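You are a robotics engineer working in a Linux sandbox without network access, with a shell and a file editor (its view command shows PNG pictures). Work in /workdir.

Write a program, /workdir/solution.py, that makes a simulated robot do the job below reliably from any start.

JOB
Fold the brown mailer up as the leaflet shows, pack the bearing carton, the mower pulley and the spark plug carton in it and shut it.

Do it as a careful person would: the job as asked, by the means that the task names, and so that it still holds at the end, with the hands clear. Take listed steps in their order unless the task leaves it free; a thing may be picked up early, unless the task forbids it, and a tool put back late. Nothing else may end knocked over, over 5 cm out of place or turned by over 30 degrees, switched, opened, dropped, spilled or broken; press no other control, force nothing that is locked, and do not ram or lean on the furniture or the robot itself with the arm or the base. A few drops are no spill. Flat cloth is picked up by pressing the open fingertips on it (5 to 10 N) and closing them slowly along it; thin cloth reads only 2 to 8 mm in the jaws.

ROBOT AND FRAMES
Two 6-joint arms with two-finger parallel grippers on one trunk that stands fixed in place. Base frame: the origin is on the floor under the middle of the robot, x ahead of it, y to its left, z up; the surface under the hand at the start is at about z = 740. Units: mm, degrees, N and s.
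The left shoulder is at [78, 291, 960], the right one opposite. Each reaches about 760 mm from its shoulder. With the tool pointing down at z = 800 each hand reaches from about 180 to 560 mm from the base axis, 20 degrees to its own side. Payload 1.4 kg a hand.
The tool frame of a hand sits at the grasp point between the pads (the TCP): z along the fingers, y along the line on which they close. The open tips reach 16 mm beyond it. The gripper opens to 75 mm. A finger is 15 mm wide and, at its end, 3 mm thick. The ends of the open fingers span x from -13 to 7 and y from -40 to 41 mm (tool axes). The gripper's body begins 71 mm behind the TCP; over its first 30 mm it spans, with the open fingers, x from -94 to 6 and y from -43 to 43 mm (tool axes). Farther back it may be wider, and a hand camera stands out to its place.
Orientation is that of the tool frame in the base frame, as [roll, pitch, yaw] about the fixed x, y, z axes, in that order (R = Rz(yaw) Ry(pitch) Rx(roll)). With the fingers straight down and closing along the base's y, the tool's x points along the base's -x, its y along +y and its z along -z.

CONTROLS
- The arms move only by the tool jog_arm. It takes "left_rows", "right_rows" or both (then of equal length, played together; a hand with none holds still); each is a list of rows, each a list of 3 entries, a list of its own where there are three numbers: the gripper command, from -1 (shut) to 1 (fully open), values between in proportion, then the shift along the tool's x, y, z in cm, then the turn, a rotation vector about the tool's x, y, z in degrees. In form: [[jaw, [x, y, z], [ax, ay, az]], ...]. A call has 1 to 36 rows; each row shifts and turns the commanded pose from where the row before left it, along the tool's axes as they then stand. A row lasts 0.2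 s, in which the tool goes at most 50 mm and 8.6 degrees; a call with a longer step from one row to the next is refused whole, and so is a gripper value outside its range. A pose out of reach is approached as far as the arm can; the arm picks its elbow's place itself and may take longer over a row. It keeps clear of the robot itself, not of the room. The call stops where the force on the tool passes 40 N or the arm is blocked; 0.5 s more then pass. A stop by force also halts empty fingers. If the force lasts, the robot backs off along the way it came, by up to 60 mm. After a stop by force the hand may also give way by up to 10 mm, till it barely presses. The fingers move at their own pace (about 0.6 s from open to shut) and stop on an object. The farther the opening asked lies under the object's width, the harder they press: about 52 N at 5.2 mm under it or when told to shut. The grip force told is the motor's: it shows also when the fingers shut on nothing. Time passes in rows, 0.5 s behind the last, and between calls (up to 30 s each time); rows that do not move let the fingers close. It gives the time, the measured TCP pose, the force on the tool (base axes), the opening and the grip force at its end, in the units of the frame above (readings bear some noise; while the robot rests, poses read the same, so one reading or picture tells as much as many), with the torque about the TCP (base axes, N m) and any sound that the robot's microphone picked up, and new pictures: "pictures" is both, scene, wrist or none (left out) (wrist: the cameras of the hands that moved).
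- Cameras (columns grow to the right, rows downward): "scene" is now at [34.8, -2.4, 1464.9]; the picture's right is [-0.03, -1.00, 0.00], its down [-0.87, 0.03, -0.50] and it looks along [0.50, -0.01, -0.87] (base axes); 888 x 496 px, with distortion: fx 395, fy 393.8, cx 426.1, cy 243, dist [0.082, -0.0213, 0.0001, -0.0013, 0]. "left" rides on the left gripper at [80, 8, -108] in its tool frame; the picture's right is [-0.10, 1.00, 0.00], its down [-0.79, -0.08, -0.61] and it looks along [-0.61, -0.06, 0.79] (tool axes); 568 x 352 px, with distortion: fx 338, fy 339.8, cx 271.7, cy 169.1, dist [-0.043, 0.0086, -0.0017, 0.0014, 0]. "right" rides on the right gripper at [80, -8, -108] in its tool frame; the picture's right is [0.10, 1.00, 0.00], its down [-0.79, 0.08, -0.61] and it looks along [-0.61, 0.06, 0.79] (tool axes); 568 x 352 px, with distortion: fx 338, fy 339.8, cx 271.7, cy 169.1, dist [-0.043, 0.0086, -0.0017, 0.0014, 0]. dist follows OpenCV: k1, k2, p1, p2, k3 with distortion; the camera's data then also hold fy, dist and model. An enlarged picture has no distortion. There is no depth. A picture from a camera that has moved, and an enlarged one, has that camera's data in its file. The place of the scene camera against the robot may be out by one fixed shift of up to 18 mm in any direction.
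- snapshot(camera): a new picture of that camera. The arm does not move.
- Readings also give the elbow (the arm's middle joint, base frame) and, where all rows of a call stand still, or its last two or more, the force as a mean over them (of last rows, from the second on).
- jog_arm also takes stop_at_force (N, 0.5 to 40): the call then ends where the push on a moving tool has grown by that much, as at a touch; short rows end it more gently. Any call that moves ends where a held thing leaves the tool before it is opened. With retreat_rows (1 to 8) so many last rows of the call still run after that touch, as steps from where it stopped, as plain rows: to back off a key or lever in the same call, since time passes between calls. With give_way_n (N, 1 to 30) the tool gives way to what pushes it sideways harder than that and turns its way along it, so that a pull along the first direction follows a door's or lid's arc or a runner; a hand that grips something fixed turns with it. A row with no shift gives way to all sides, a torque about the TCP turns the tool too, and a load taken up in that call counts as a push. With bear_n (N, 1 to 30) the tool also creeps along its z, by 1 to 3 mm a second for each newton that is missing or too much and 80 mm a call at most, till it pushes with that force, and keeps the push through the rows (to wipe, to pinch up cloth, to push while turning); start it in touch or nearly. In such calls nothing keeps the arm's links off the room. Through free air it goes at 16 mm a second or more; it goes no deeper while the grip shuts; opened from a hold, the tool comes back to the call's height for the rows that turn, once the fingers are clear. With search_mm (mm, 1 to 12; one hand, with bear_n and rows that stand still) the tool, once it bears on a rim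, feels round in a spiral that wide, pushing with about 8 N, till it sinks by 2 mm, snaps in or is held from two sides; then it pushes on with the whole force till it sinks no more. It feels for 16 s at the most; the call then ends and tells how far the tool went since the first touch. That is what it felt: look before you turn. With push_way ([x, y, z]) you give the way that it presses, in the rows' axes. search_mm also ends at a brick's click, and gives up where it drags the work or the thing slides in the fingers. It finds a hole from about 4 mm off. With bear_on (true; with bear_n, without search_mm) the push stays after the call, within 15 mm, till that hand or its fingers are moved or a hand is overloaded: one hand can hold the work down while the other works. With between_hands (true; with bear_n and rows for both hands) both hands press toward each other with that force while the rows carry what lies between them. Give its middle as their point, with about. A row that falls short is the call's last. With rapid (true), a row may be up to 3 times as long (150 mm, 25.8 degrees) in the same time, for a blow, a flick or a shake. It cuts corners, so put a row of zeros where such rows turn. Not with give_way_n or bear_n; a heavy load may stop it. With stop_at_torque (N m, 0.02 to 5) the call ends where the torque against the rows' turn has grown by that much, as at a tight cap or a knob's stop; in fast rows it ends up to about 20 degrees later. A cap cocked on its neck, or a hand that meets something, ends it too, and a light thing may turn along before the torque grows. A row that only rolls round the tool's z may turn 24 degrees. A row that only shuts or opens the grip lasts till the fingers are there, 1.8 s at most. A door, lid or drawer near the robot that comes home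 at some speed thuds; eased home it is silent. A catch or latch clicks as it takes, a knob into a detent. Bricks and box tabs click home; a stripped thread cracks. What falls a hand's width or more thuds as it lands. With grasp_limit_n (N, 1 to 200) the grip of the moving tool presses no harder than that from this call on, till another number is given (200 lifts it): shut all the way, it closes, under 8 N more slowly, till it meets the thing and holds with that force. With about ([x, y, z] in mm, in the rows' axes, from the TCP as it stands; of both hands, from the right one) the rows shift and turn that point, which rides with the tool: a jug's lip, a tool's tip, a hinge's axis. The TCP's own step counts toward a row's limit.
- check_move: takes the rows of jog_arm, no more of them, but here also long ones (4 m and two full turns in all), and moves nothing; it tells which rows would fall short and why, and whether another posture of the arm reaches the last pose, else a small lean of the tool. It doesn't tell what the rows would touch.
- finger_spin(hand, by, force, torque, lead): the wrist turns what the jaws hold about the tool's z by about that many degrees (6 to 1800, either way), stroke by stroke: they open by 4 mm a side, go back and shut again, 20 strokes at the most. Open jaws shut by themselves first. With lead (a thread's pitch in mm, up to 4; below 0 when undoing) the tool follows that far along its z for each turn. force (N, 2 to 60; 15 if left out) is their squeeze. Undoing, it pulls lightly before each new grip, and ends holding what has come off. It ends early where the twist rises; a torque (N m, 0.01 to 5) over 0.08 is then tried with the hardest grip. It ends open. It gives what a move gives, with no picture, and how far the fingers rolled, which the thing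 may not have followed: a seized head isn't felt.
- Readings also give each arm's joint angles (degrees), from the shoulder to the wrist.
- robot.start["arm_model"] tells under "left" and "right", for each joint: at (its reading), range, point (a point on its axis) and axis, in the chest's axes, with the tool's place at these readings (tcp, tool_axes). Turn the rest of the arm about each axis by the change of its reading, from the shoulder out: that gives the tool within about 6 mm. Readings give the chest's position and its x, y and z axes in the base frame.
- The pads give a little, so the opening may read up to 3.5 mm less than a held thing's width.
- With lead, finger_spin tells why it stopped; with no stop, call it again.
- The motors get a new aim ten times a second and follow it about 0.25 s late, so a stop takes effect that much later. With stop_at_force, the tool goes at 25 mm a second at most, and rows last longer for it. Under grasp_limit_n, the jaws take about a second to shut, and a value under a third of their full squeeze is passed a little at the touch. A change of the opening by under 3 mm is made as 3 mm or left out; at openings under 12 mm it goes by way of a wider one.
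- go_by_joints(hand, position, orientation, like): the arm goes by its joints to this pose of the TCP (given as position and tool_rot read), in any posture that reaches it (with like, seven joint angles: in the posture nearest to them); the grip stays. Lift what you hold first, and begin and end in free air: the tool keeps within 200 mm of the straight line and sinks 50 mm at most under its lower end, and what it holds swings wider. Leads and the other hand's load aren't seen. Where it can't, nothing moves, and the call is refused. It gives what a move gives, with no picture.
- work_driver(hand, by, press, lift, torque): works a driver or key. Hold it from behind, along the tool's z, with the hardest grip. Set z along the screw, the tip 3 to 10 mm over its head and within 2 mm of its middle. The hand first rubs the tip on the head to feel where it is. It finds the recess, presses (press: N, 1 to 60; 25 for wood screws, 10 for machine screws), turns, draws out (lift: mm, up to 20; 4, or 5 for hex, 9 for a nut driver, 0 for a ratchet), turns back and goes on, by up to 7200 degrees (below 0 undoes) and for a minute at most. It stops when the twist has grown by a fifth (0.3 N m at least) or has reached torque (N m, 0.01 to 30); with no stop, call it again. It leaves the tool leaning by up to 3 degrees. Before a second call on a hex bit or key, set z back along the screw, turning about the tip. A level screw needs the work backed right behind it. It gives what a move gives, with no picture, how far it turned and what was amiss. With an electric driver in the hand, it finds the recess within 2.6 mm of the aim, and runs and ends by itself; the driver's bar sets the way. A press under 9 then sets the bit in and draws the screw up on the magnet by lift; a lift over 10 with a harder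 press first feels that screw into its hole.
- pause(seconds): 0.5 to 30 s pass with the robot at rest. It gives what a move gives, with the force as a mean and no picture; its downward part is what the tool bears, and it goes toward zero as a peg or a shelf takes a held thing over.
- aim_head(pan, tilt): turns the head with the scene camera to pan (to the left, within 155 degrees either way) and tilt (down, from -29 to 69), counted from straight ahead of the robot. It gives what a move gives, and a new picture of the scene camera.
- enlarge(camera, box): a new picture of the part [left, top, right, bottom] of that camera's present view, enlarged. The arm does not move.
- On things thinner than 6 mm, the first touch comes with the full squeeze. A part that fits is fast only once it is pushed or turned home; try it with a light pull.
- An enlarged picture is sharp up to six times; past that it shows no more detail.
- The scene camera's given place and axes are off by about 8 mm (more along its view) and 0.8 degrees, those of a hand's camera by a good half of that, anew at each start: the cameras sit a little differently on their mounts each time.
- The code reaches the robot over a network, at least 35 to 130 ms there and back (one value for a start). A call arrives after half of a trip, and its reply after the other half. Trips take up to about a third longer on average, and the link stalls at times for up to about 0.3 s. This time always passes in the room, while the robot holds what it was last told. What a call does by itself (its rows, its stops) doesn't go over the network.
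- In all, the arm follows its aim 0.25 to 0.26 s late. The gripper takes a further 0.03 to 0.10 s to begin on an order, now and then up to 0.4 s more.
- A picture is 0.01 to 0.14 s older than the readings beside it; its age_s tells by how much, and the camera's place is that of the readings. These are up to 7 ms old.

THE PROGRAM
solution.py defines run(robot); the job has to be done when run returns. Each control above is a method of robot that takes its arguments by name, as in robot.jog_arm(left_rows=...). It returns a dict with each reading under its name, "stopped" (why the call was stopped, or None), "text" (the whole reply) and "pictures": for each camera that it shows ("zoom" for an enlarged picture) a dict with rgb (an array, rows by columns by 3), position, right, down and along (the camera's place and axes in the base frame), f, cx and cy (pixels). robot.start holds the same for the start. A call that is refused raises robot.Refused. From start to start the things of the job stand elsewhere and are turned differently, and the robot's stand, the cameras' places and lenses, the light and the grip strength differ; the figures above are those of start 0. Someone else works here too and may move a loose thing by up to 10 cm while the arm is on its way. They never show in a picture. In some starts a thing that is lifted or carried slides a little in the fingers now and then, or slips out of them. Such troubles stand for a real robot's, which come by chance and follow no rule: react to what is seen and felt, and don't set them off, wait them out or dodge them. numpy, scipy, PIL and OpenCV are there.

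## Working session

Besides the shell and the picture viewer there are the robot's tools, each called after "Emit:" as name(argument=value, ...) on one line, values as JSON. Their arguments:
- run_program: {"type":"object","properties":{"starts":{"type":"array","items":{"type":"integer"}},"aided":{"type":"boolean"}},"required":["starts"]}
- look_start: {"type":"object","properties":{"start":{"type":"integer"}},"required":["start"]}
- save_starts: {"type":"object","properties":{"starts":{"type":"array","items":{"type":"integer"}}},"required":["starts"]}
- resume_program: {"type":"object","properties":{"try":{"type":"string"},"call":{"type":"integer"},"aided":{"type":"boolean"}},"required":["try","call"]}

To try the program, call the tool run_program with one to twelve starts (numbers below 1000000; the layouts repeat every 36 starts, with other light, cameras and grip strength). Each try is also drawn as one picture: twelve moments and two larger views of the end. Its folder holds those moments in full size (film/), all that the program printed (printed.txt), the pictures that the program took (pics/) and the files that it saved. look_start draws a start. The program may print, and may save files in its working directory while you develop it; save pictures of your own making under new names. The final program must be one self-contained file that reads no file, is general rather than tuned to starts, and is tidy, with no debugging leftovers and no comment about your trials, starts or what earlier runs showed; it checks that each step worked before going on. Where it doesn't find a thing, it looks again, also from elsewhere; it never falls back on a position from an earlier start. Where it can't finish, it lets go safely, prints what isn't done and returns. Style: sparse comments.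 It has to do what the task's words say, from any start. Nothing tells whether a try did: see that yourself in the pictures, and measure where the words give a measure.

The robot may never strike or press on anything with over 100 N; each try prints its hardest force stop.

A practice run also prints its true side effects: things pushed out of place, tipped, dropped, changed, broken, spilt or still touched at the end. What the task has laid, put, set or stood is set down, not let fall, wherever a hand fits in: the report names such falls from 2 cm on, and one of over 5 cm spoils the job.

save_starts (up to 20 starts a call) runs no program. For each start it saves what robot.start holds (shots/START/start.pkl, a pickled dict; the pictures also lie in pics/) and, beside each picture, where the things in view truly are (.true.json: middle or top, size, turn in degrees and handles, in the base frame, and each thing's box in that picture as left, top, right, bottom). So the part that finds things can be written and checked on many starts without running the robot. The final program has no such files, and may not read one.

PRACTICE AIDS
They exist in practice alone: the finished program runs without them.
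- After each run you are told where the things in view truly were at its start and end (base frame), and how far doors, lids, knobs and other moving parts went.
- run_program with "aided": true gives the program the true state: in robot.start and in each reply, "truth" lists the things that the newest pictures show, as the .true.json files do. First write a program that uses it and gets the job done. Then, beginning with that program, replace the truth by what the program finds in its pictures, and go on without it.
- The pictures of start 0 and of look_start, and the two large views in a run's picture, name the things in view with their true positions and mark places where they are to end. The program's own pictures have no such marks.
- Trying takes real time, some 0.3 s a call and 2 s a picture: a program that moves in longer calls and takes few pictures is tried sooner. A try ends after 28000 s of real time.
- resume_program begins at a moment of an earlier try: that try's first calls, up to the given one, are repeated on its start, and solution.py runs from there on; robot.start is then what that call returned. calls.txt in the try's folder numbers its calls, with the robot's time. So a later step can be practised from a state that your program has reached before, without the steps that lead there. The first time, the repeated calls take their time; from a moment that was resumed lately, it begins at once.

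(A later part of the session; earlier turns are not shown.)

```bash
cd /workdir; for s in 20 22; do grep -v -E 'inside|spot|saw' runs/091_start$s/log.txt | cut -c1-150; done; head -3 runs/091_start31/log.txt
```

```text
cal 0.76 [-0.2 -1.7  1.1 -1.7 -1.6  2.2] [-0.2 -1.2  0.8 -0.7  0.7 -2.3] [-4.  -7.9 -0.4]
== finding the mailer #28 28s (0,0,0,0/0)
  things 548,449 418,501 633,-74
  eye m -1,-1 0.54
  things 548,449 418,502 548,-462
== making room #46 51s (0,0,0,0/0)
begin #47 51s (0,0,0,0/0)
spark plug carton 548,449,103
  eye s -2,-2 0.84
pick False -14,42,82,29,93,-2
  items spark -265,121,9 bearing -331,-24,8 mower 615,213,8
spark plug carton 556,420,99
  eye s -1,0 0.86
pick False -14,42,81,32,92,-2
  items spark -265,118,9 bearing -331,-24,8 mower 615,213,8
bearing carton 418,502,33
  eye b -2,2 0.67
got #91 97s (0,0,0,0/0) L[-332,-25,5 e2,-1,0 w54]
pick True -29,39,100,28,93,2
  items spark -265,118,9 bearing -331,-26,8 mower 615,213,8
mower pulley 548,-462,0
  eye m 1,-5 0.74
got #107 114s (0,0,0,0/0) R[618,208,7 e1,-2,2 w54]
pick True -19,62,54,50,84,-16
  items spark -265,118,9 bearing -331,-26,8 mower 618,216,8
FAILED test end
end #114 121s (0,0,0,0/0)
final {'lfe': 0, 'li': 0, 'lt': 0, 'lo': 0, 'lbe': 0, 'front': 0, 'back': 0, 'lw': 0, 'rfe': 0, 'ri': 0, 'rt': 0, 'ro': 0, 'rbe': 0, 'lid': 0, 'rw': 0
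  items spark -265,118,9 bearing -331,-26,8 mower 618,216,8
cal 0.92 [ 2.  -0.9  0.7 -3.8 -0.7  1. ] [-0.9  0.6 -0.6  2.7  3.8 -0.5] [ 12.3   3.5 -11.7]
== finding the mailer #28 26s (0,0,0,0/0)
  things 269,313 486,282 452,-497
  eye s -1,1 0.78
  things 311,474 485,282 452,-497
  eye b -3,-1 0.55
  things 311,474 490,473 452,-497
== making room #56 58s (0,0,0,0/0)
begin #57 58s (0,0,0,0/0)
spark plug carton 311,474,116
  eye s 0,1 0.73
got #66 72s (0,0,0,0/0) L[-566,-329,3 e0,0,-2 w29]
pick True -29,24,125,34,118,87
  items spark -571,-324,9 bearing -643,-162,8 mower 254,214,8
bearing carton 489,471,7
  eye b -2,1 0.60
got #82 94s (0,0,0,0/0) L[-641,-169,3 e-2,-1,-2 w54]
pick True -24,48,82,39,86,-19
  items spark -571,-324,9 bearing -644,-166,8 mower 254,214,8
mower pulley 452,-497,0
  eye m -4,-7 0.75
got #97 110s (0,0,0,0/0) R[262,214,4 e1,-1,-1 w53]
pick True -27,42,91,30,79,-26
  items spark -571,-324,9 bearing -644,-166,8 mower 255,214,8
FAILED test end
end #104 117s (0,0,0,0/0)
final {'ri': 0, 'rt': 0, 'ro': 0, 'rbe': 0, 'rfe': 0, 'rw': 0, 'back': 0, 'front': 0, 'lid': 0, 'tuck': 0, 'lfe': 0, 'li': 0, 'lt': 0, 'lo': 0, 'lbe':
  items spark -571,-324,9 bearing -644,-166,8 mower 255,214,8
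cal 0.96 [-1.  -1.   1.4  1.7 -1.6 -4.6] [ 0.5 -1.5  1.7  0.2 -0.6 -1.8] [  9.2   9.5 -14.4]
== finding the mailer #28 27s (0,0,0,0/0)
  spot s 364,460 0.73
```

```bash
cd /workdir; ls src; wc -l src/*.py | grep -v r.py; cat src/b.sh
```

```text
all.py
b.sh
card.py
core.py
dbg.py
job.py
m1.py
m2.py
m3.py
m4.py
m5.py
main.py
old
p.py
r.py
see.py
    22 src/all.py
    49 src/card.py
   344 src/core.py
    46 src/dbg.py
   964 src/job.py
    26 src/m1.py
     6 src/m2.py
    14 src/m3.py
    10 src/m4.py
     5 src/m5.py
    19 src/main.py
    13 src/p.py
   254 src/see.py
  1773 total
#!/bin/bash
# b.sh [main]  -> debug build with the given main file; b.sh final -> final build
cd /workdir/src
if [ "$1" = final ]; then cat core.py card.py see.py job.py main.py | grep -v '#D$' > ../solution.py
else cat core.py card.py see.py job.py dbg.py $(for f in "${@:-main}"; do echo $f.py; done) > ../solution.py; fi
python3 -m py_compile ../solution.py
```

```bash
cd /workdir; sed -n 1,420p src/job.py
```

```text
# ---------------------------------------------------------------- poses, for the right hand in the mailer's frame

FRONT = np.array([0.0, -1, 0])
OUTWARD = np.array([1.0, 0, 0])
DOWN = np.array([0.0, 0, -1])
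HOME = on_table(380, 0, -90)
SIGN = {'back': 1, 'front': -1}
SLANT = {'back': 28, 'front': 44}
WIDTH = {SPARK: 30, BEARING: 54, PULLEY: 54}
GRASP_TILT = {SPARK: 27, BEARING: 15, PULLEY: 15}
ROOM = {SPARK: 28, BEARING: 77.5, PULLEY: 77.5}
WORKTOP = np.array([[x, y, TABLE] for x in (180, 780) for y in (-570, 570)])


def leaning(lean, tilt):
    """The fingers' direction for a hand that leans outward and tilts towards the front."""
    return np.array([-sind(lean) * cosd(tilt), sind(tilt), -cosd(lean) * cosd(tilt)])


def finger(u, v, w, lean=0.0, tilt=25.0, offset=0.0, camera=FRONT):
    return tool([u, v, w], leaning(lean, tilt), camera, offset)


def astride(u, w):
    return finger(u, 7, w, 0, 29)


def stowing(name, u, v, w):
    """The hand's pose with a thing in the mailer."""
    return finger(u, v - 7, w, 0, 27) if name == SPARK else finger(u, v, w, 15, 9, camera=OUTWARD)


def edgewise(name, folds, u, v, slant, offset=0.0, w=1.5):
    """Jaws round a panel from its side, the hand turned by slant towards the lid."""
    along, camera = [-cosd(slant), -sind(slant), 0], np.array([sind(slant), -cosd(slant), 0])
    return place(name, folds) @ tool([u, v, w], along, camera, offset)


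def by_ear(wall, angle, bend, slant, offset=0.0):
    name, s = f'right {wall} ear', SIGN[wall]
    return edgewise(name, {wall: angle, name: bend}, 140, s * 104.5, s * slant, offset)


def overhand(wall, angle, bend):
    """The grip on an ear with the hand turned half round, for a wall that leans over the floor."""
    return by_ear(wall, angle, bend, 36 if wall == 'back' else 21) @ back(-4) @ about(TIP, rz(180))


def pointing(hand, track, enough=np.inf):
    """Poses that lead a fingertip along points of the base frame, and how easy they are for the arm.

    Without roll both pads touch, which holds best; that is taken if its ease is enough.
    """
    options = []
    for roll in (0, -45, 45, -75, 75):
        poses = []
        for p in track:
            out = np.array([p[0] - 60, p[1] - (300 if hand == 'left' else -300), 0])
            lean = np.interp(norm(out), [230, 420, 640, 710], [0, 15, 43, 53])
            poses.append(tool(p, out / norm(out) * sind(lean) + DOWN * cosd(lean), rz(roll) @ -out))
        options.append((poses, min(ease(hand, T) for T in poses)))
    return max(options, key=lambda option: min(option[1], enough))


def beside(p, a, b):
    """Distance from p to the stretch from a to b."""
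    return norm(p - a - (b - a) * np.clip((p - a) @ (b - a) / max(norm(b - a) ** 2, 1e-6), 0, 1))


# ---------------------------------------------------------------- the job

class Job(Arms):

    def __init__(self, robot):
        super().__init__(robot)
        self.fix, self.mounts = np.eye(4), {}
        self.M, self.folds, self.pinched, self.doubted = HOME, {}, TABLE, None

    def at(self, hand, T):
        return self.M @ sided(hand, T)

    def pushing(self, hand, T, force, offset=0.0):
        """The command for pose T with a force (u, v, w) at the fingertips or beside them."""
        s = 1 if hand == 'right' else -1
        return loaded(hand, self.at(hand, T), self.M[:3, :3] @ np.multiply(force, [s, 1, 1]), TIP + [0, s * offset, 0])

    def both(self, poses, hands=HANDS):
        return {h: [self.at(h, T) for T in poses] for h in hands}

    def park(self, hands=HANDS, u=300, v=-40, jaws=None):
        self.travel({h: HOME @ sided(h, finger(u, v, 190, 10, 10)) for h in hands}, jaws, settle=False)

    def holding(self, hands, low=1.0, high=5.0):
        return all(low < self.width(h) < high for h in hands)

    def pinch(self, hands, grasp, jaws, reach, *creases):
        """Slides the jaws over a panel and shuts them; grasp(k) gives the pose if it is k degrees off what was seen."""
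        for k in (0, -14, 14, 0):
            T = grasp(k)
            self.approach(hands, [up(40) @ T @ back(reach + 20), T @ back(reach)], jaws, *creases)
            self.move(self.both([T], hands), mm=12)
            self.grip(hands, rows=4)
            if self.holding(hands):
                return
            self.note('missed', 'lr')  #D
            self.leave(hands, jaws, reach)
            self.look(*creases)
        raise Failed('a panel could not be gripped')

    def leave(self, hands, jaws, reach):
        self.grip(hands, jaws)
        self.move({h: self.aim(h) @ back(reach) for h in hands}, mm=15)

    def let_go(self):
        """Stops pushing, sets down what is carried, opens the hands and takes them away."""
        self.move({h: self.pose(h) for h in HANDS}, mm=10, deg=3)
        for h in HANDS:
            if self.width(h) > self.jaws[h] + 20:
                self.move({h: up(TABLE + 5 - self.tip(h)[2]) @ self.aim(h)}, mm=8, stop_at_force=15)
            self.grip([h], min(75, self.width(h) + 18), grasp_limit_n=200)
        self.move({h: [self.aim(h) @ back(60), up(80) @ self.aim(h) @ back(60)] for h in HANDS}, mm=15)
        self.park()

    # ------------------------------------------------------------ looking

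    def view(self, points, border=12):
        """An enlarged scene picture that holds the points."""
        pixels = self.wide.project(points, self.wide.pose @ self.fix)
        low = np.maximum(pixels.min(0) - border, 0)
        high = np.minimum(pixels.max(0) + border, self.wide.card.shape[::-1])
        view = View(self.call('enlarge', camera='scene', box=[*map(int, low), *map(int, high)])['pictures']['zoom'])
        view.pose = view.pose @ self.fix
        return view

    def fit(self, view, M, folds, free):
        def unpack(x):
            return M @ pose([*x[:2], 0], rz(x[2])), {**folds, **{n: folds.get(n, 0) + a for n, a in zip(free, x[3:])}}

        def draw(x):
            T, angles = unpack(x)
            return [view.project(apply(T, rims(angles)))]
        x, share = align([(view.card, view.behind)], draw, CUTS, [40, 40, 15, *free.values()])
        return *unpack(x), share

    def seek(self, view, turns, reach):
        return search(view, view.from_above(view.card - view.behind), rims(self.folds), CUTS, self.M, turns, reach)

    def look(self, *creases, held=False):
        """Finds the mailer again and measures the creases named. Returns how far it has moved."""
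        loose = [n for n in ('back', 'lid', 'tuck', 'left wing', 'right wing') if 'back' in self.folds]
        free = {**dict.fromkeys(loose, 4), **dict.fromkeys(creases, 12)}
        dots, M, folds, share = rims(self.folds), self.M, self.folds, 0.3
        for turns in [None] if held else [None, range(-30, 31, 5), range(-75, 76, 5)]:
            start = self.seek(self.view(WORKTOP), turns, 200)[0] if turns else self.M
            view = self.sight = self.view(apply(start, dots), 20)
            fits = [self.fit(view, start, self.folds, free)]
            if creases and fits[0][2] < 0.65:
                fits.append(self.fit(view, fits[0][0], unfold(view, *fits[0][:2], creases), free))
            best = max(fits, key=lambda fit: fit[2])
            if best[2] > share + (0.1 if turns else 0):
                M, folds, share = best
            self.seen(M, folds, share, creases)  #D
            if share > 0.55:
                break
        if share <= 0.3 and not held:
            raise Failed('the mailer was lost from sight')
        moved = np.abs(apply(M - self.M, dots)).max()
        self.M, self.folds = M, folds
        return moved

    def approach(self, hands, stops, jaws, *creases, settle=True, held=False):
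        """Goes through poses in the mailer's frame, and again if the mailer is not where it was."""
        for _ in range(3):
            self.travel(self.both(stops, hands), jaws, settle)
            if self.look(*creases, held=held) < 8:
                return
            stops = [up(25) @ stops[-1], stops[-1]]

    def find_blank(self):
        for u, tilt in ((440, 60), (500, 66), (500, 54)):
            self.park(u=u, v=-80, jaws=75)
            self.M = HOME
            self.wide = View(self.call('aim_head', pan=0, tilt=tilt)['pictures']['scene'])
            M, score = self.seek(self.wide, range(0, 360, 5), 320)
            view = self.view(apply(M, rims({})))
            self.M, _, share = self.fit(view, M, {}, {})
            if score > 0.6 and share > 0.3:
                return view
        raise Failed('the flat mailer was not found')

    def calibrate(self):
        """The hands look at the flat blank from several postures, which shows where they truly are."""
        for _ in range(3):
            self.fix, self.zero, self.mounts = np.eye(4), {h: np.zeros(6) for h in HANDS}, {}
            scene, shots = self.find_blank(), {h: [] for h in HANDS}
            centre = apply(self.M, [0, 50, 0])
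            N = on_table(np.clip(centre[0] - 50, 360, 420), np.clip(centre[1], -70, 70), -90)
            for T in (finger(150, -40, 130, 10, 0), finger(150, 60, 65, 12, 0), finger(185, -70, 60, 42, 0),
                      finger(170, 0, 90, 58, 15), finger(120, 0, 100, 0, 27),
                      finger(130, 0, 110, 15, 5, camera=OUTWARD), finger(200, 0, 80, 30, 25, camera=OUTWARD)):
                self.travel({h: N @ sided(h, T) for h in HANDS}, settle=False)
                for h in HANDS:
                    shots[h].append((self.hand_view(h), self.angles(h), self.reading(h)))
            self.park(u=440, v=-80)
            again, _, share = self.fit(self.view(apply(self.M, rims({}))), self.M, {}, {})
            if share > 0.3 and gap(again, self.M)[0] < 2.5 and gap(again, self.M)[1] < 1:
                self.M, self.fix, hands, share = calibrate(scene, shots, self.M)
                self.zero, self.mounts = ({h: hands[h][k] for h in HANDS} for k in (0, 1))
                print('cal %.2f' % share, *self.zero.values(), self.fix[:3, 3])  #D
                if share > 0.5:
                    return
        raise Failed('the cameras could not be matched with the hands')

    def hand_view(self, hand):
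        view = View(self.call('snapshot', camera=hand)['pictures'][hand])
        if hand in self.mounts:
            view.pose = self.pose(hand) @ self.mounts[hand]
        return view

    def survey(self):
        """Finds the table's front edge, the leaflet's foot and the places that have bare table round them."""
        view = self.view(WORKTOP)
        x, y = GRID[..., 0], GRID[..., 1]
        table = view.from_above(view.table) > 0.5
        self.edge = x[(table & (np.abs(y) < 450)).sum(1) > 80].min()
        white = cv2.morphologyEx(np.uint8(view.from_above(view.pale) > 0.5), cv2.MORPH_OPEN, np.ones((3, 20)))
        self.foot = x[(white > 0) & (x > 560) & (np.abs(y) < 260)].min(initial=800)
        top = cv2.morphologyEx(np.uint8(table), cv2.MORPH_CLOSE, np.ones((25, 25)))
        self.room = cv2.distanceTransform(top, cv2.DIST_L2, 3) * CELL

    def outlooks(self):
        """Pictures of the table: from the head with the arms in several places, then from the hands."""
        yield self.view(WORKTOP)
        for u in (440, 520):
            self.park(u=u, v=-80)
            yield self.view(WORKTOP)
        for v in (-120, 160):
            self.travel({h: HOME @ sided(h, finger(470, v, 200, 0, 0, camera=OUTWARD)) for h in HANDS}, settle=False)
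            yield from map(self.hand_view, HANDS)
        self.park(u=440, v=-80)

    def find(self, name):
        for view in self.outlooks():
            T, score = spot(view, name)
            print('  spot', name[0], I(T[:2, 3]), '%.2f' % score)  #D
            if score > 0.42:
                return trace(view, name, T)
        raise Failed(f'the {name} was not found')

    def eye(self, hand, name, T):
        """A thing's pose as the hand above it sees it. If it does not, the head has to find it at T a second time."""
        view = self.hand_view(hand)
        U, score = spot(view, name, T, 40)
        U = trace(view, name, U)
        print('  eye', name[0], I(U[:2, 3] - T[:2, 3]), '%.2f' % score)  #D
        before, self.doubted = self.doubted, None
        if score > 0.42 and gap(T, U)[0] < 30:
            return U
        if before is not None and gap(before, T)[0] < 6:
            return T
        self.doubted = T

    # ------------------------------------------------------------ making room

    def slide(self, tracks, force, enough=np.inf):
        """Presses closed fingertips on what lies under the first points and draws it along the rest."""
        poses = {h: pointing(h, track, enough)[0] for h, track in tracks.items()}
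        self.travel({h: [up(70) @ P[0], up(16) @ P[0]] for h, P in poses.items()}, 0)
        pulls = {h: force * (DOWN + capped(track[-1] - track[-2], 0.33)) for h, track in tracks.items()}
        self.play({h: [(T, 0) for T in [up(8) @ P[0], P[0]] + [loaded(h, P[0], DOWN * force * k) for k in (0.3, 0.6, 1, 1, 1)]
                       + [loaded(h, T, force * (DOWN + capped(way, 0.33))) for T, way in zip(P[1:], np.diff(tracks[h], axis=0))]]
                   for h, P in poses.items()})
        lags = {h: pose(capped((track[-1] - self.tip(h)) * [1, 1, 0], 20)) for h, track in tracks.items()}
        self.move({h: lags[h] @ loaded(h, P[-1], pulls[h]) for h, P in poses.items()}, mm=8)
        self.move({h: [self.pose(h), up(70) @ self.pose(h)] for h in poses}, mm=15, deg=4)

    def draw_thing(self, name, things, dislike):
        """Draws a thing to a free place on its side of the table, the one that is least disliked."""
        T, others = things[name], [U[:3, 3] for n, U in things.items() if n != name]
        hand, side = HANDS[int(T[1, 3] < 0)], np.sign(T[1, 3])
        above = pointing(hand, [T[:3, 3] + [0, 0, 17]], 2)[0][0] @ back(80)
        self.travel({hand: [up(60) @ above, above]}, 0, settle=False)
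        T = self.eye(hand, name, T)
        if T is None:
            return
        start = T[:3, 3] + [0, 0, 17]
        spots = [np.array([x, y * side, start[2]]) for x in range(310, 560, 20) for y in range(320, 520, 10)]

        def cost(p):
            room = self.room[tuple(np.int32((p[:2] - GRID[0, 0]) / CELL))]
            crowd = sum(max(0, 125 - norm(q - p)) + max(0, 80 - beside(q, start, p)) for q in others)
            return norm(p - start) + dislike(p[0], abs(p[1])) + 30 * max(0, 62 - room) + 15 * crowd
        goal = min(spots, key=cost)
        start -= capped(goal - start, 4)
        self.slide({hand: start + np.linspace(0, 1, int(norm(goal - start) / 12) + 3)[:, None] ** 1.4 * (goal - start)}, 6, 2)

    def clear_table(self):
        self.survey()
        for _ in range(16):
            things = {name: self.find(name) for name in SHAPES}
            print('  things', *[I(T[:2, 3]) for T in things.values()])  #D
            near = [n for n, T in things.items() if abs(T[1, 3]) < 425 or not 260 < T[0, 3] < 590]
            if not near:
                return
            outermost = max(near, key=lambda n: abs(things[n][1, 3]))
            self.draw_thing(outermost, things, lambda x, y: 8 * max(0, 465 - y) + 5000 * (y < 435))
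            self.park(u=440, v=-80)
        raise Failed('no room could be made round the mailer')

    def drag(self, goal):
        """Two fingertips draw the mailer towards the goal, clear of the leaflet."""
        dots, lying = rims(self.folds), not self.folds
        limit = max(self.foot - 12, apply(self.M, dots)[:, 0].max())
        points = [(215, 0), (215, 40), (215, -40), (142, 40), (142, -40)]
        points += [(140, 98), (140, -98), (70, -100), (122, 208), (62, 295)] if lying else []
        points = np.array([[s * u, v, 3] for u, v in points for s in (1, -1)])
        middle, turn = np.array([0, 60, 0]), wrap(yaw_of(goal) - yaw_of(self.M))

        def stays(track):
            """A finger slips over the card by up to a third of its way."""
            way = track[-1] - track[0]
            return int(on_blank(apply(inv(self.M), track[0] + way / 3 + capped(way, 12))))
        for most in (50, 35, 20, 8):
            step = np.clip(turn, -most, most)
            shift = apply(goal - self.M, middle)
            poses = []
            for t in np.linspace(0, 1, int(max(norm(shift) / 12, abs(step) / 3)) + 2):
                T = pose(t * shift) @ self.M @ about(middle, rz(t * step))
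                poses.append(pose([min(0, limit - apply(T, dots)[:, 0].max()), 0, 0]) @ T)
            tracks = np.array([apply(T, points) for T in poses]).swapaxes(0, 1)
            tracks = [t for t in tracks if t[:, 0].min() > self.edge + 15]
            reached = [[t for t in tracks if pointing(h, t[[0, len(t) // 2, -1]])[1] > 5] for h in HANDS]
            pairs = [((a - b)[:, 1].min() - 0.3 * np.abs(a + b)[:, 1].max(), a, b) for a in reached[0] for b in reached[1]]
            pairs = [(width + 200 * (stays(a) + stays(b)), a, b) for width, a, b in pairs if width > 100 + 2 * most]
            if pairs:
                return self.slide(dict(zip(HANDS, max(pairs, key=lambda pair: pair[0])[1:])), 8)
        raise Failed('the mailer cannot be reached')

    def bring(self, x, *creases):
        """Brings the mailer in front of the robot, its lid to the far side."""
        goal = on_table(x, 0, -90)
        for _ in range(20):
            self.look(*creases)
            if abs(self.M[0, 3] - x) < 12 and abs(self.M[1, 3]) < 20 and gap(self.M, goal)[1] < 3.5:
                return
            self.drag(goal)
        raise Failed('the mailer could not be turned')

    # ------------------------------------------------------------ front and back walls

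    def hold_side(self, hand):
        """One fingertip pins the flat side panel to the table."""
        self.travel(self.both([finger(215, 0, 90, 30, 15), finger(215, 0, 18, 30, 15)], [hand]), 0, settle=False)
        self.move({hand: self.pushing(hand, finger(215, 0, 3, 30, 15), 10 * DOWN)}, mm=9, deg=3)

    def free_side(self, hand):
        self.move(self.both([finger(215, 0, 3, 30, 15), finger(215, 0, 70, 30, 15)], [hand]), mm=18, deg=4)

    def lift_ear(self, hand, wall):
        """One fingertip is planted on the wall; the other squeezes the ear's edge and rolls it up till it keeps a set."""
        s, name = SIGN[wall], f'{hand} {wall} ear'

        def span(a, w=3.0, jaws=75):
            return finger(98.5, s * 97, w, -1.5 - a, np.interp(a, [15, 45], [8, 28]), jaws / 2)

        def rolled(a, force=21):
            return self.pushing(hand, span(a, jaws=69), force * DOWN, 34.5)
        for a in (-6.5, -8, -5, -7, -9.5, -6):
            self.approach([hand], [up(85) @ span(0), span(a, 25)], 75)
            self.move({hand: [self.at(hand, span(a, 4)), rolled(a, 10), rolled(a)]}, mm=7)
            self.grip([hand], grasp_limit_n=7)
            self.note('squeeze', hand[0])  #D
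            if self.holding([hand], 48, 74):
                a = 36
                self.move({hand: [rolled(x) for x in (*range(-4, 47, 3), 41, a)]})
                self.note('rolled', hand[0])  #D
            self.folds[name] = 20 * self.holding([hand], 45, 70)
            if self.folds[name]:
                self.grip([hand], 75)
            self.move(self.both([span(a), span(a, 35), span(0, 95)], [hand]), mm=14)
            self.travel(self.both([finger(230, s * 60, 130, 15, 8)], [hand]), 75, settle=False, grasp_limit_n=200)
            self.look(name)
            if self.folds[name] > 10:
                return
        raise Failed(f'the {name} could not be lifted')

    def take_ears(self, wall):
        """Both hands get under the ears of a flat wall, pinch them, raise it halfway and turn to a better grip."""
        s, ears, first = SIGN[wall], [f'{h} {wall} ear' for h in HANDS], 8 if wall == 'back' else 25

        def scoop(u, w):
            return finger(u, s * 104, w, 40, 0, -37.5)
        for hand, name in zip(HANDS, ears):
            if self.folds.get(name, 0) <= 10:
                self.lift_ear(hand, wall)
        self.approach(HANDS, [scoop(195, 70), scoop(190, 25)], 75, *ears)
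        self.move(self.both([scoop(185, 4), scoop(152, 4), by_ear(wall, 0, 40, first, -37.5)]), mm=8)
        self.play({h: [(self.at(h, by_ear(wall, 0, 40, first, -k / 2)), k) for k in (64, 52, 41, 30, 20, 11, 0, 0, 0, 0)]
                   for h in HANDS})
        self.note('pinch', 'lr')  #D
        if not self.holding(HANDS):
            return
        self.move(self.both([by_ear(wall, a, 40, first) for a in np.linspace(5, 42, 9)]))
        for h in HANDS:
            self.grip([h], 11)
            self.move(self.both([by_ear(wall, 42, 40, f) for f in np.linspace(first, SLANT[wall], 6)], [h]))
            self.grip([h], rows=4)
        self.folds[wall] = 42
        self.note('regrip', 'lr')  #D

    def turn_wall(self, wall):
        """The hands fold a wall over by its ears, as far as their wrists go, and press its crease on the table."""
        def raised(hand, a):
            bend = np.interp(a, [45, 70, 90, 110, 128], [40, 22, 2, -6, -12])
            T = up(np.interp(a, [45, 70, 100, 120], [0, 12, 12, 0])) @ by_ear(wall, a, bend, SLANT[wall])
            return self.pushing(hand, T, np.interp(a, [110, 128], [0, 5]) * DOWN)
        self.move({h: [raised(h, a) for a in np.linspace(self.folds[wall], 85, 10)] for h in HANDS})
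        self.M = on_table(365 if wall == 'back' else 430, 0, -90)
```

```bash
cd /workdir; sed -n 420,700p src/job.py
```

```text
        self.M = on_table(365 if wall == 'back' else 430, 0, -90)
        self.move({h: raised(h, 85) for h in HANDS}, mm=15)
        self.move({h: [raised(h, a) for a in np.linspace(90, 128, 10)] for h in HANDS})
        self.folds.update({wall: 126, **{f'{h} {wall} ear': -10 for h in HANDS}})
        self.note('over', 'lr')  #D
        ends = []
        for h, u in zip(HANDS, (-105, 105)):
            panel = self.pose(h) @ inv(sided(h, by_ear(wall, 128, -12, SLANT[wall]))) @ place(wall, {wall: 128})
            p, way = apply(panel, [u, SIGN[wall] * 66.5, 1.5]), panel[:3, 1]
            ends.append(p + way * (TABLE + 1.5 - p[2]) / way[2])
        x, y, _ = ends[1] - ends[0]
        self.M = on_table(*np.mean(ends, 0)[:2], np.degrees(np.arctan2(y, x))) @ pose([0, -SIGN[wall] * 66.5, 0])
        self.note('felt', 'lr')  #D

    def change_grip(self, hand, wall):
        """One hand takes its ear anew, turned half round, while the other holds the wall. Returns whether both hold."""
        self.move({hand: self.pose(hand)}, mm=10, deg=3)
        self.leave([hand], 24, 55)
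        self.travel({hand: pose(self.M[:3, 0] * (-25 if hand == 'left' else 25)) @ up(70) @ self.aim(hand)}, settle=False)
        for k in (0, 14, -14):
            T = overhand(wall, 128, k - 22)
            self.travel(self.both([up(50) @ T @ back(75), T @ back(48)], [hand]), 56)
            self.note('by', hand[0])  #D
            self.move(self.both([T], [hand]), mm=12)
            self.grip([hand], rows=4)
            self.note('flipped', 'lr')  #D
            if self.holding([hand]):
                self.move({hand: self.pushing(hand, overhand(wall, 128, -22), 4 * DOWN)}, mm=8, deg=3)
                break
            self.leave([hand], 56, 48)
        return self.holding(HANDS)

    def press_wall(self, wall):
        """Folds the wall so far that it will stay upright, and sets the mailer where its ears are turned in."""
        def bent(hand, a, force):
            return self.pushing(hand, overhand(wall, a, np.interp(a, [128, 150], [-24, -35])), force * DOWN)
        self.move({h: [bent(h, a, np.interp(a, [128, 156], [4, 10])) for a in np.linspace(130, 156, 10)] for h in HANDS})
        self.wait(5)
        self.note('flat', 'lr')  #D
        held = self.holding(HANDS, high=7)
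        self.move({h: [bent(h, a, np.interp(a, [128, 156], [1, 8])) for a in np.linspace(152, 128, 8)] for h in HANDS})
        self.M = on_table(455 if wall == 'back' else 445, 0, -90)
        self.move({h: [bent(h, 128, 1), bent(h, 121, 1)] for h in HANDS}, mm=12, deg=3)
        self.note('eased', 'lr')  #D
        self.leave(HANDS, 56, 55)
        self.move({h: up(60) @ self.aim(h) for h in HANDS})
        self.folds.update({wall: 90, **{f'{h} {wall} ear': -12 for h in HANDS}})
        self.note('up')  #D
        return held

    def fold_wall(self, wall):
        """Takes a wall from where it is to where it stands upright by itself."""
        ears = [f'{h} {wall} ear' for h in HANDS]
        for _ in range(4):
            self.park(jaws=75)
            if self.folds.get(wall, 0) < 30:
                self.take_ears(wall)
            else:
                self.pinch(HANDS, lambda k: by_ear(wall, self.folds[wall], k, SLANT[wall]), 50, 45)
            if self.holding(HANDS):
                self.turn_wall(wall)
            if not (self.holding(HANDS) and all(self.change_grip(h, wall) for h in HANDS)):
                self.let_go()
            elif self.press_wall(wall) and self.wall_angle(wall) > (70 if wall == 'back' else 82):
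                return
            self.look(wall, *ears)
            self.wall_angle(wall)
        raise Failed(f'the {wall} wall does not stay up')

    def turn_ear(self, hand, wall):
        """Pinches an ear and folds it far enough for it to stay square to its wall."""
        s, slant, u, most = (1, 32, 155, 147) if wall == 'back' else (-1, -106, 149, 152)

        def ear(a):
            return edgewise(f'right {wall} ear', {wall: 91, f'right {wall} ear': a}, u, s * 104, slant)
        for start in (-5 if s > 0 else 6, 45, 20):
            self.hold_side(other(hand))
            self.pinch([hand], lambda k: ear(start + k), 42 if s > 0 else 60, 45, 'back')
            self.note('ear', hand[0])  #D
            self.move(self.both([ear(a) for a in np.linspace(start, most, 24)], [hand]))
            self.note('turned', hand[0])  #D
            self.wait(15)
            turned = self.holding([hand])
            self.move(self.both([ear(a) for a in np.linspace(most, 88, 11)], [hand]))
            self.grip([hand], 24)
            self.move(self.both([ear(88) @ back(55), up(40) @ ear(88) @ back(55)], [hand]), mm=15)
            self.free_side(other(hand))
            self.note('in')  #D
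            if turned:
                return self.folds.update({wall: 90, f'{hand} {wall} ear': 86})
        raise Failed(f'the {hand} {wall} ear does not stay in')

    def fold_back(self):
        self.bring(min(360, self.foot - 335))
        self.note('square')  #D
        self.fold_wall('back')

    def fold_front(self):
        self.fold_wall('front')

    def turn_back_ears(self):
        self.bring(455, 'back')
        self.note('far')  #D
        for hand in HANDS:
            self.turn_ear(hand, 'back')

    def turn_front_ears(self):
        for hand in HANDS:
            self.turn_ear(hand, 'front')
        self.park()

    # ------------------------------------------------------------ side walls

    def wall_angle(self, wall):
        self.look(*{'back'} & set(self.folds), held=True)
        if wall == 'front':
            angle, clear = fluted(self.sight, self.M, np.arange(30, 105, 0.5))
            print('  flute', angle, '%.2f' % clear)  #D
            if clear > 0.1:
                self.folds[wall] = angle
        return self.folds.get(wall, 0)

    def tilt_wall(self, hand, wall, goal):
        """Pinches an ear from above and tilts its wall till the picture shows the angle wanted."""
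        s = SIGN[wall]

        def ear(a):
            return about([0, s * 66.5, 1.5], rx(s * (a - 90))) @ finger(106, s * 22, 42, 0, 30 + 6 * s)
        angle = self.wall_angle(wall)
        self.pinch([hand], lambda k: ear(angle + k / 2), 40, 45)
        for _ in range(5):
            miss = goal - self.wall_angle(wall)
            self.note('tilt', hand[0])  #D
            if abs(miss) < 1.2:
                break
            angle = np.clip(angle + miss, goal - 12, goal + 12)
            self.move(self.both([ear(angle)], [hand]), mm=6, deg=3)

    def hold_box(self, hand):
        """Pinches what stands at one side, two ears or a finished wall, and presses it down. Returns the hand's pose."""
        self.approach([hand], [astride(110, 125), astride(110, 82)], 50)
        self.move(self.both([astride(110, 23)], [hand]), mm=12)
        self.play({hand: [(self.at(hand, astride(u, 23)), k) for u, k in np.linspace((110, 50), (105, 12), 5)]})
        self.grip([hand], rows=4)
        self.note('astride', hand[0])  #D
        return astride(105, self.tip(hand)[2] - TABLE)

    def carry_box(self, hand, held, goal):
        self.move({hand: [up(4) @ self.at(hand, held), up(4) @ goal @ sided(hand, held)]}, mm=12, deg=4)
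        self.M = goal
        self.move({hand: self.at(hand, held)})

    def free_box(self, hand, held):
        self.move({hand: self.at(hand, held)}, mm=10, deg=3)
        self.grip([hand], 32)
        self.move(self.both([astride(105, 115)], [hand]), mm=20)

    def roll_side(self, hand, held):
        """Raises a side, rolls its inner wall over the ears and squeezes it to the outer one."""
        holder = other(hand)

        def upper(u, w, k, force):
            return self.pushing(hand, finger(u, -5, w, 58, 27, k / 2), force, k / 2), k

        def raising(a, r, k):
            return upper(108.2 + r * cosd(a) + 3 * sind(a), 1.5 + r * sind(a) - 3 * cosd(a), k, [-2.3 * sind(a), 0, 2.3 * cosd(a)])

        def bending(a, r, force):
            return upper(108.2 - r * sind(a) + 2 * cosd(a), 68.6 + r * cosd(a) + 2 * sind(a), 68,
                         [-force * cosd(a), 0, -force * sind(a)])

        def clasping(w, lean, k, down, inward):
            return self.pushing(hand, finger(111, -3, w, lean, 27, -k / 2), [-inward, 0, -down], -k / 2), k
        self.approach([hand], [finger(285, -5, 70, 45), finger(275, -5, 13, 52)], 0, settle=False, held=True)
        self.move({holder: self.at(holder, about([108, 0, 0], ry(9)) @ held)}, mm=6, deg=2)
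        self.move(self.both([finger(228, -5, 12, 58)], [hand]), mm=12)
        self.note('under', 'lr')  #D
        T = self.at(holder, held)
        self.move({holder: [T, loaded(holder, T, 13 * DOWN, apply(inv(T), self.at(holder, pose([45, 0, 0]))[:3, 3]))]}, mm=6, deg=2)
        self.note('press', 'lr')  #D
        self.play({hand: [raising(a, 122, 0) for a in np.linspace(6, 45, 11)]
                   + [raising(*x) for x in np.linspace((48, 122, 6), (90, 118, 68), 12)]})
        self.folds.update({hand + ' outer': 87, hand + ' top': 7, hand + ' inner': 6})
        self.look(held=True)
        self.note('90', hand[0])  #D
        self.play({hand: [bending(*x) for x in [(0, 50, 3.5), (0, 50, 5), *np.linspace((4, 50, 6), (43, 48, 6), 9)]]})
        self.folds.update({hand + ' outer': 90, hand + ' top': 40, hand + ' inner': 13})
        self.note('top', hand[0])  #D
        keys = np.array([(46, 58, 68, 4, 6), (48, 28, 56, 6, 6), (46, 0, 44, 6, 6), (27, 0, 42, 5, 4), (21, 0, 34, 2, 3)])
        for a, b in zip(keys, keys[1:]):
            self.look(held=True)
            self.folds.update({hand + ' top': 90, hand + ' inner': 40})
            self.play({hand: [clasping(*x) for x in np.linspace(a, b, 10)]})
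            self.note('roll', hand[0])  #D
        # The tabs drag on the floor; the inner finger has to rise as it shuts, or they jam.
        for first, lean in ((34, 4), (22, 8), (22, 12), (22, 12)):
            self.play({hand: [clasping(*x) for x in np.linspace((21, 0, first, 2, 2), (25, lean, 6, -1, 0), 10)]})
            self.note('squeezed', hand[0])  #D
            if self.width(hand) < 11.5:
                break
            self.grip([hand], 22)
        self.play({hand: [clasping(23, 0, 6, 1, 0)]})

    def iron_side(self, hand):
        """With a light squeeze on the double wall the pads slide down it and draw its tabs into the floor."""
        self.grip([hand], grasp_limit_n=10)
        self.note('shut', hand[0])  #D
        self.move({hand: self.pushing(hand, finger(105, -3, 8, 0, 27), 17 * DOWN)}, mm=7)
        self.note('ironed', hand[0])  #D
        self.move({hand: self.pose(hand)}, mm=12)
        self.grip([hand], 30, grasp_limit_n=200)
        self.move(self.both([finger(104, -3, 20, 0, 27), finger(104, -3, 95, 0, 27)], [hand]), mm=15)
        self.note('open', hand[0])  #D

    def latch_side(self, hand, force, u=103.5):
        """Presses the top of the double wall till its tabs click into the floor."""
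        def top(w):
            return finger(u, -8, w, 0, 20)
        self.folds.update({hand + ' outer': 90, hand + ' top': 85, hand + ' inner': 95})
        self.look(held=True)
        self.approach([hand], [top(88)], 0, held=True)
        self.move({hand: [self.at(hand, top(68)), self.pushing(hand, top(70), [0, 0.2 * force, -force])]}, mm=6)
        self.note('apex', hand[0])  #D
        self.move(self.both([top(70), top(115)], [hand]), mm=15)

    def close_side(self, hand, held):
        before = self.clicks
        self.roll_side(hand, held)
        for force in (14, 18, 22):
            self.iron_side(hand)
            self.latch_side(hand, force)
            if self.clicks >= before + 2:
                self.park([hand])
                return self.free_box(other(hand), held)
            self.travel(self.both([finger(100, -3, 95, 0, 27)], [hand]), 60)
            self.move(self.both([finger(100, -3, 36, 0, 27)], [hand]), mm=12)
            self.play({hand: [(self.at(hand, finger(u, -3, 36, 0, 27)), k) for u, k in np.linspace((100, 60), (105, 14), 8)]})
        raise Failed(f'the {hand} wall did not click home')

    def fold_right(self):
        """The walls are set nearly upright and held so by their left ears while the right side is rolled in."""
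        self.bring(405, 'back')
        for kept, loose in (('back', 'front'), ('front', 'back')):
            self.tilt_wall('right', kept, 88)
            self.tilt_wall('left', loose, 86.5)
            self.leave(['left'], 30, 60)
            if loose == 'back' or self.wall_angle(loose) > 83:
                break
            self.leave(['right'], 30, 60)
        held = self.hold_box('left')
        self.move({'right': self.pose('right')})
        self.leave(['right'], 30, 70)
        self.park(['right'])
        self.note('held', 'l')  #D
        self.close_side('right', held)

    def fold_left(self):
        self.look()
        held = self.hold_box('right')
        self.carry_box('right', held, on_table(390, 0, -90))
        self.close_side('left', held)
        for hand in HANDS:
            self.latch_side(hand, 18, 102)
            self.park([hand])

    # ------------------------------------------------------------ packing

    def gripping(self, name, hand):
        return self.holding([hand], WIDTH[name] - 7, WIDTH[name] + 4)

    def pick(self, name, hand, T):
        """Takes a thing from the table. Returns whether the hand has it."""
        def grasp(T, turn, z):
            way = rz(turn)[:, 0]
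            return tool([*T[:2, 3], TABLE + z], way * sind(GRASP_TILT[name]) + DOWN * cosd(GRASP_TILT[name]), -way)
        eases = {a: min(25, *(ease(hand, grasp(T, a, z)) for z in (5, 70, 130)))
                 for a in yaw_of(T) + np.arange(0, 360, ALIKE[name])}
        turn = max(eases, key=lambda a: eases[a] - abs(wrap(a)) / 10)
        if eases[turn] < 4:
            things = {n: self.M @ self.locate(n) for n in SHAPES}
            self.draw_thing(name, things, lambda x, y: 5 * norm([x - 430, y - 380]))
```

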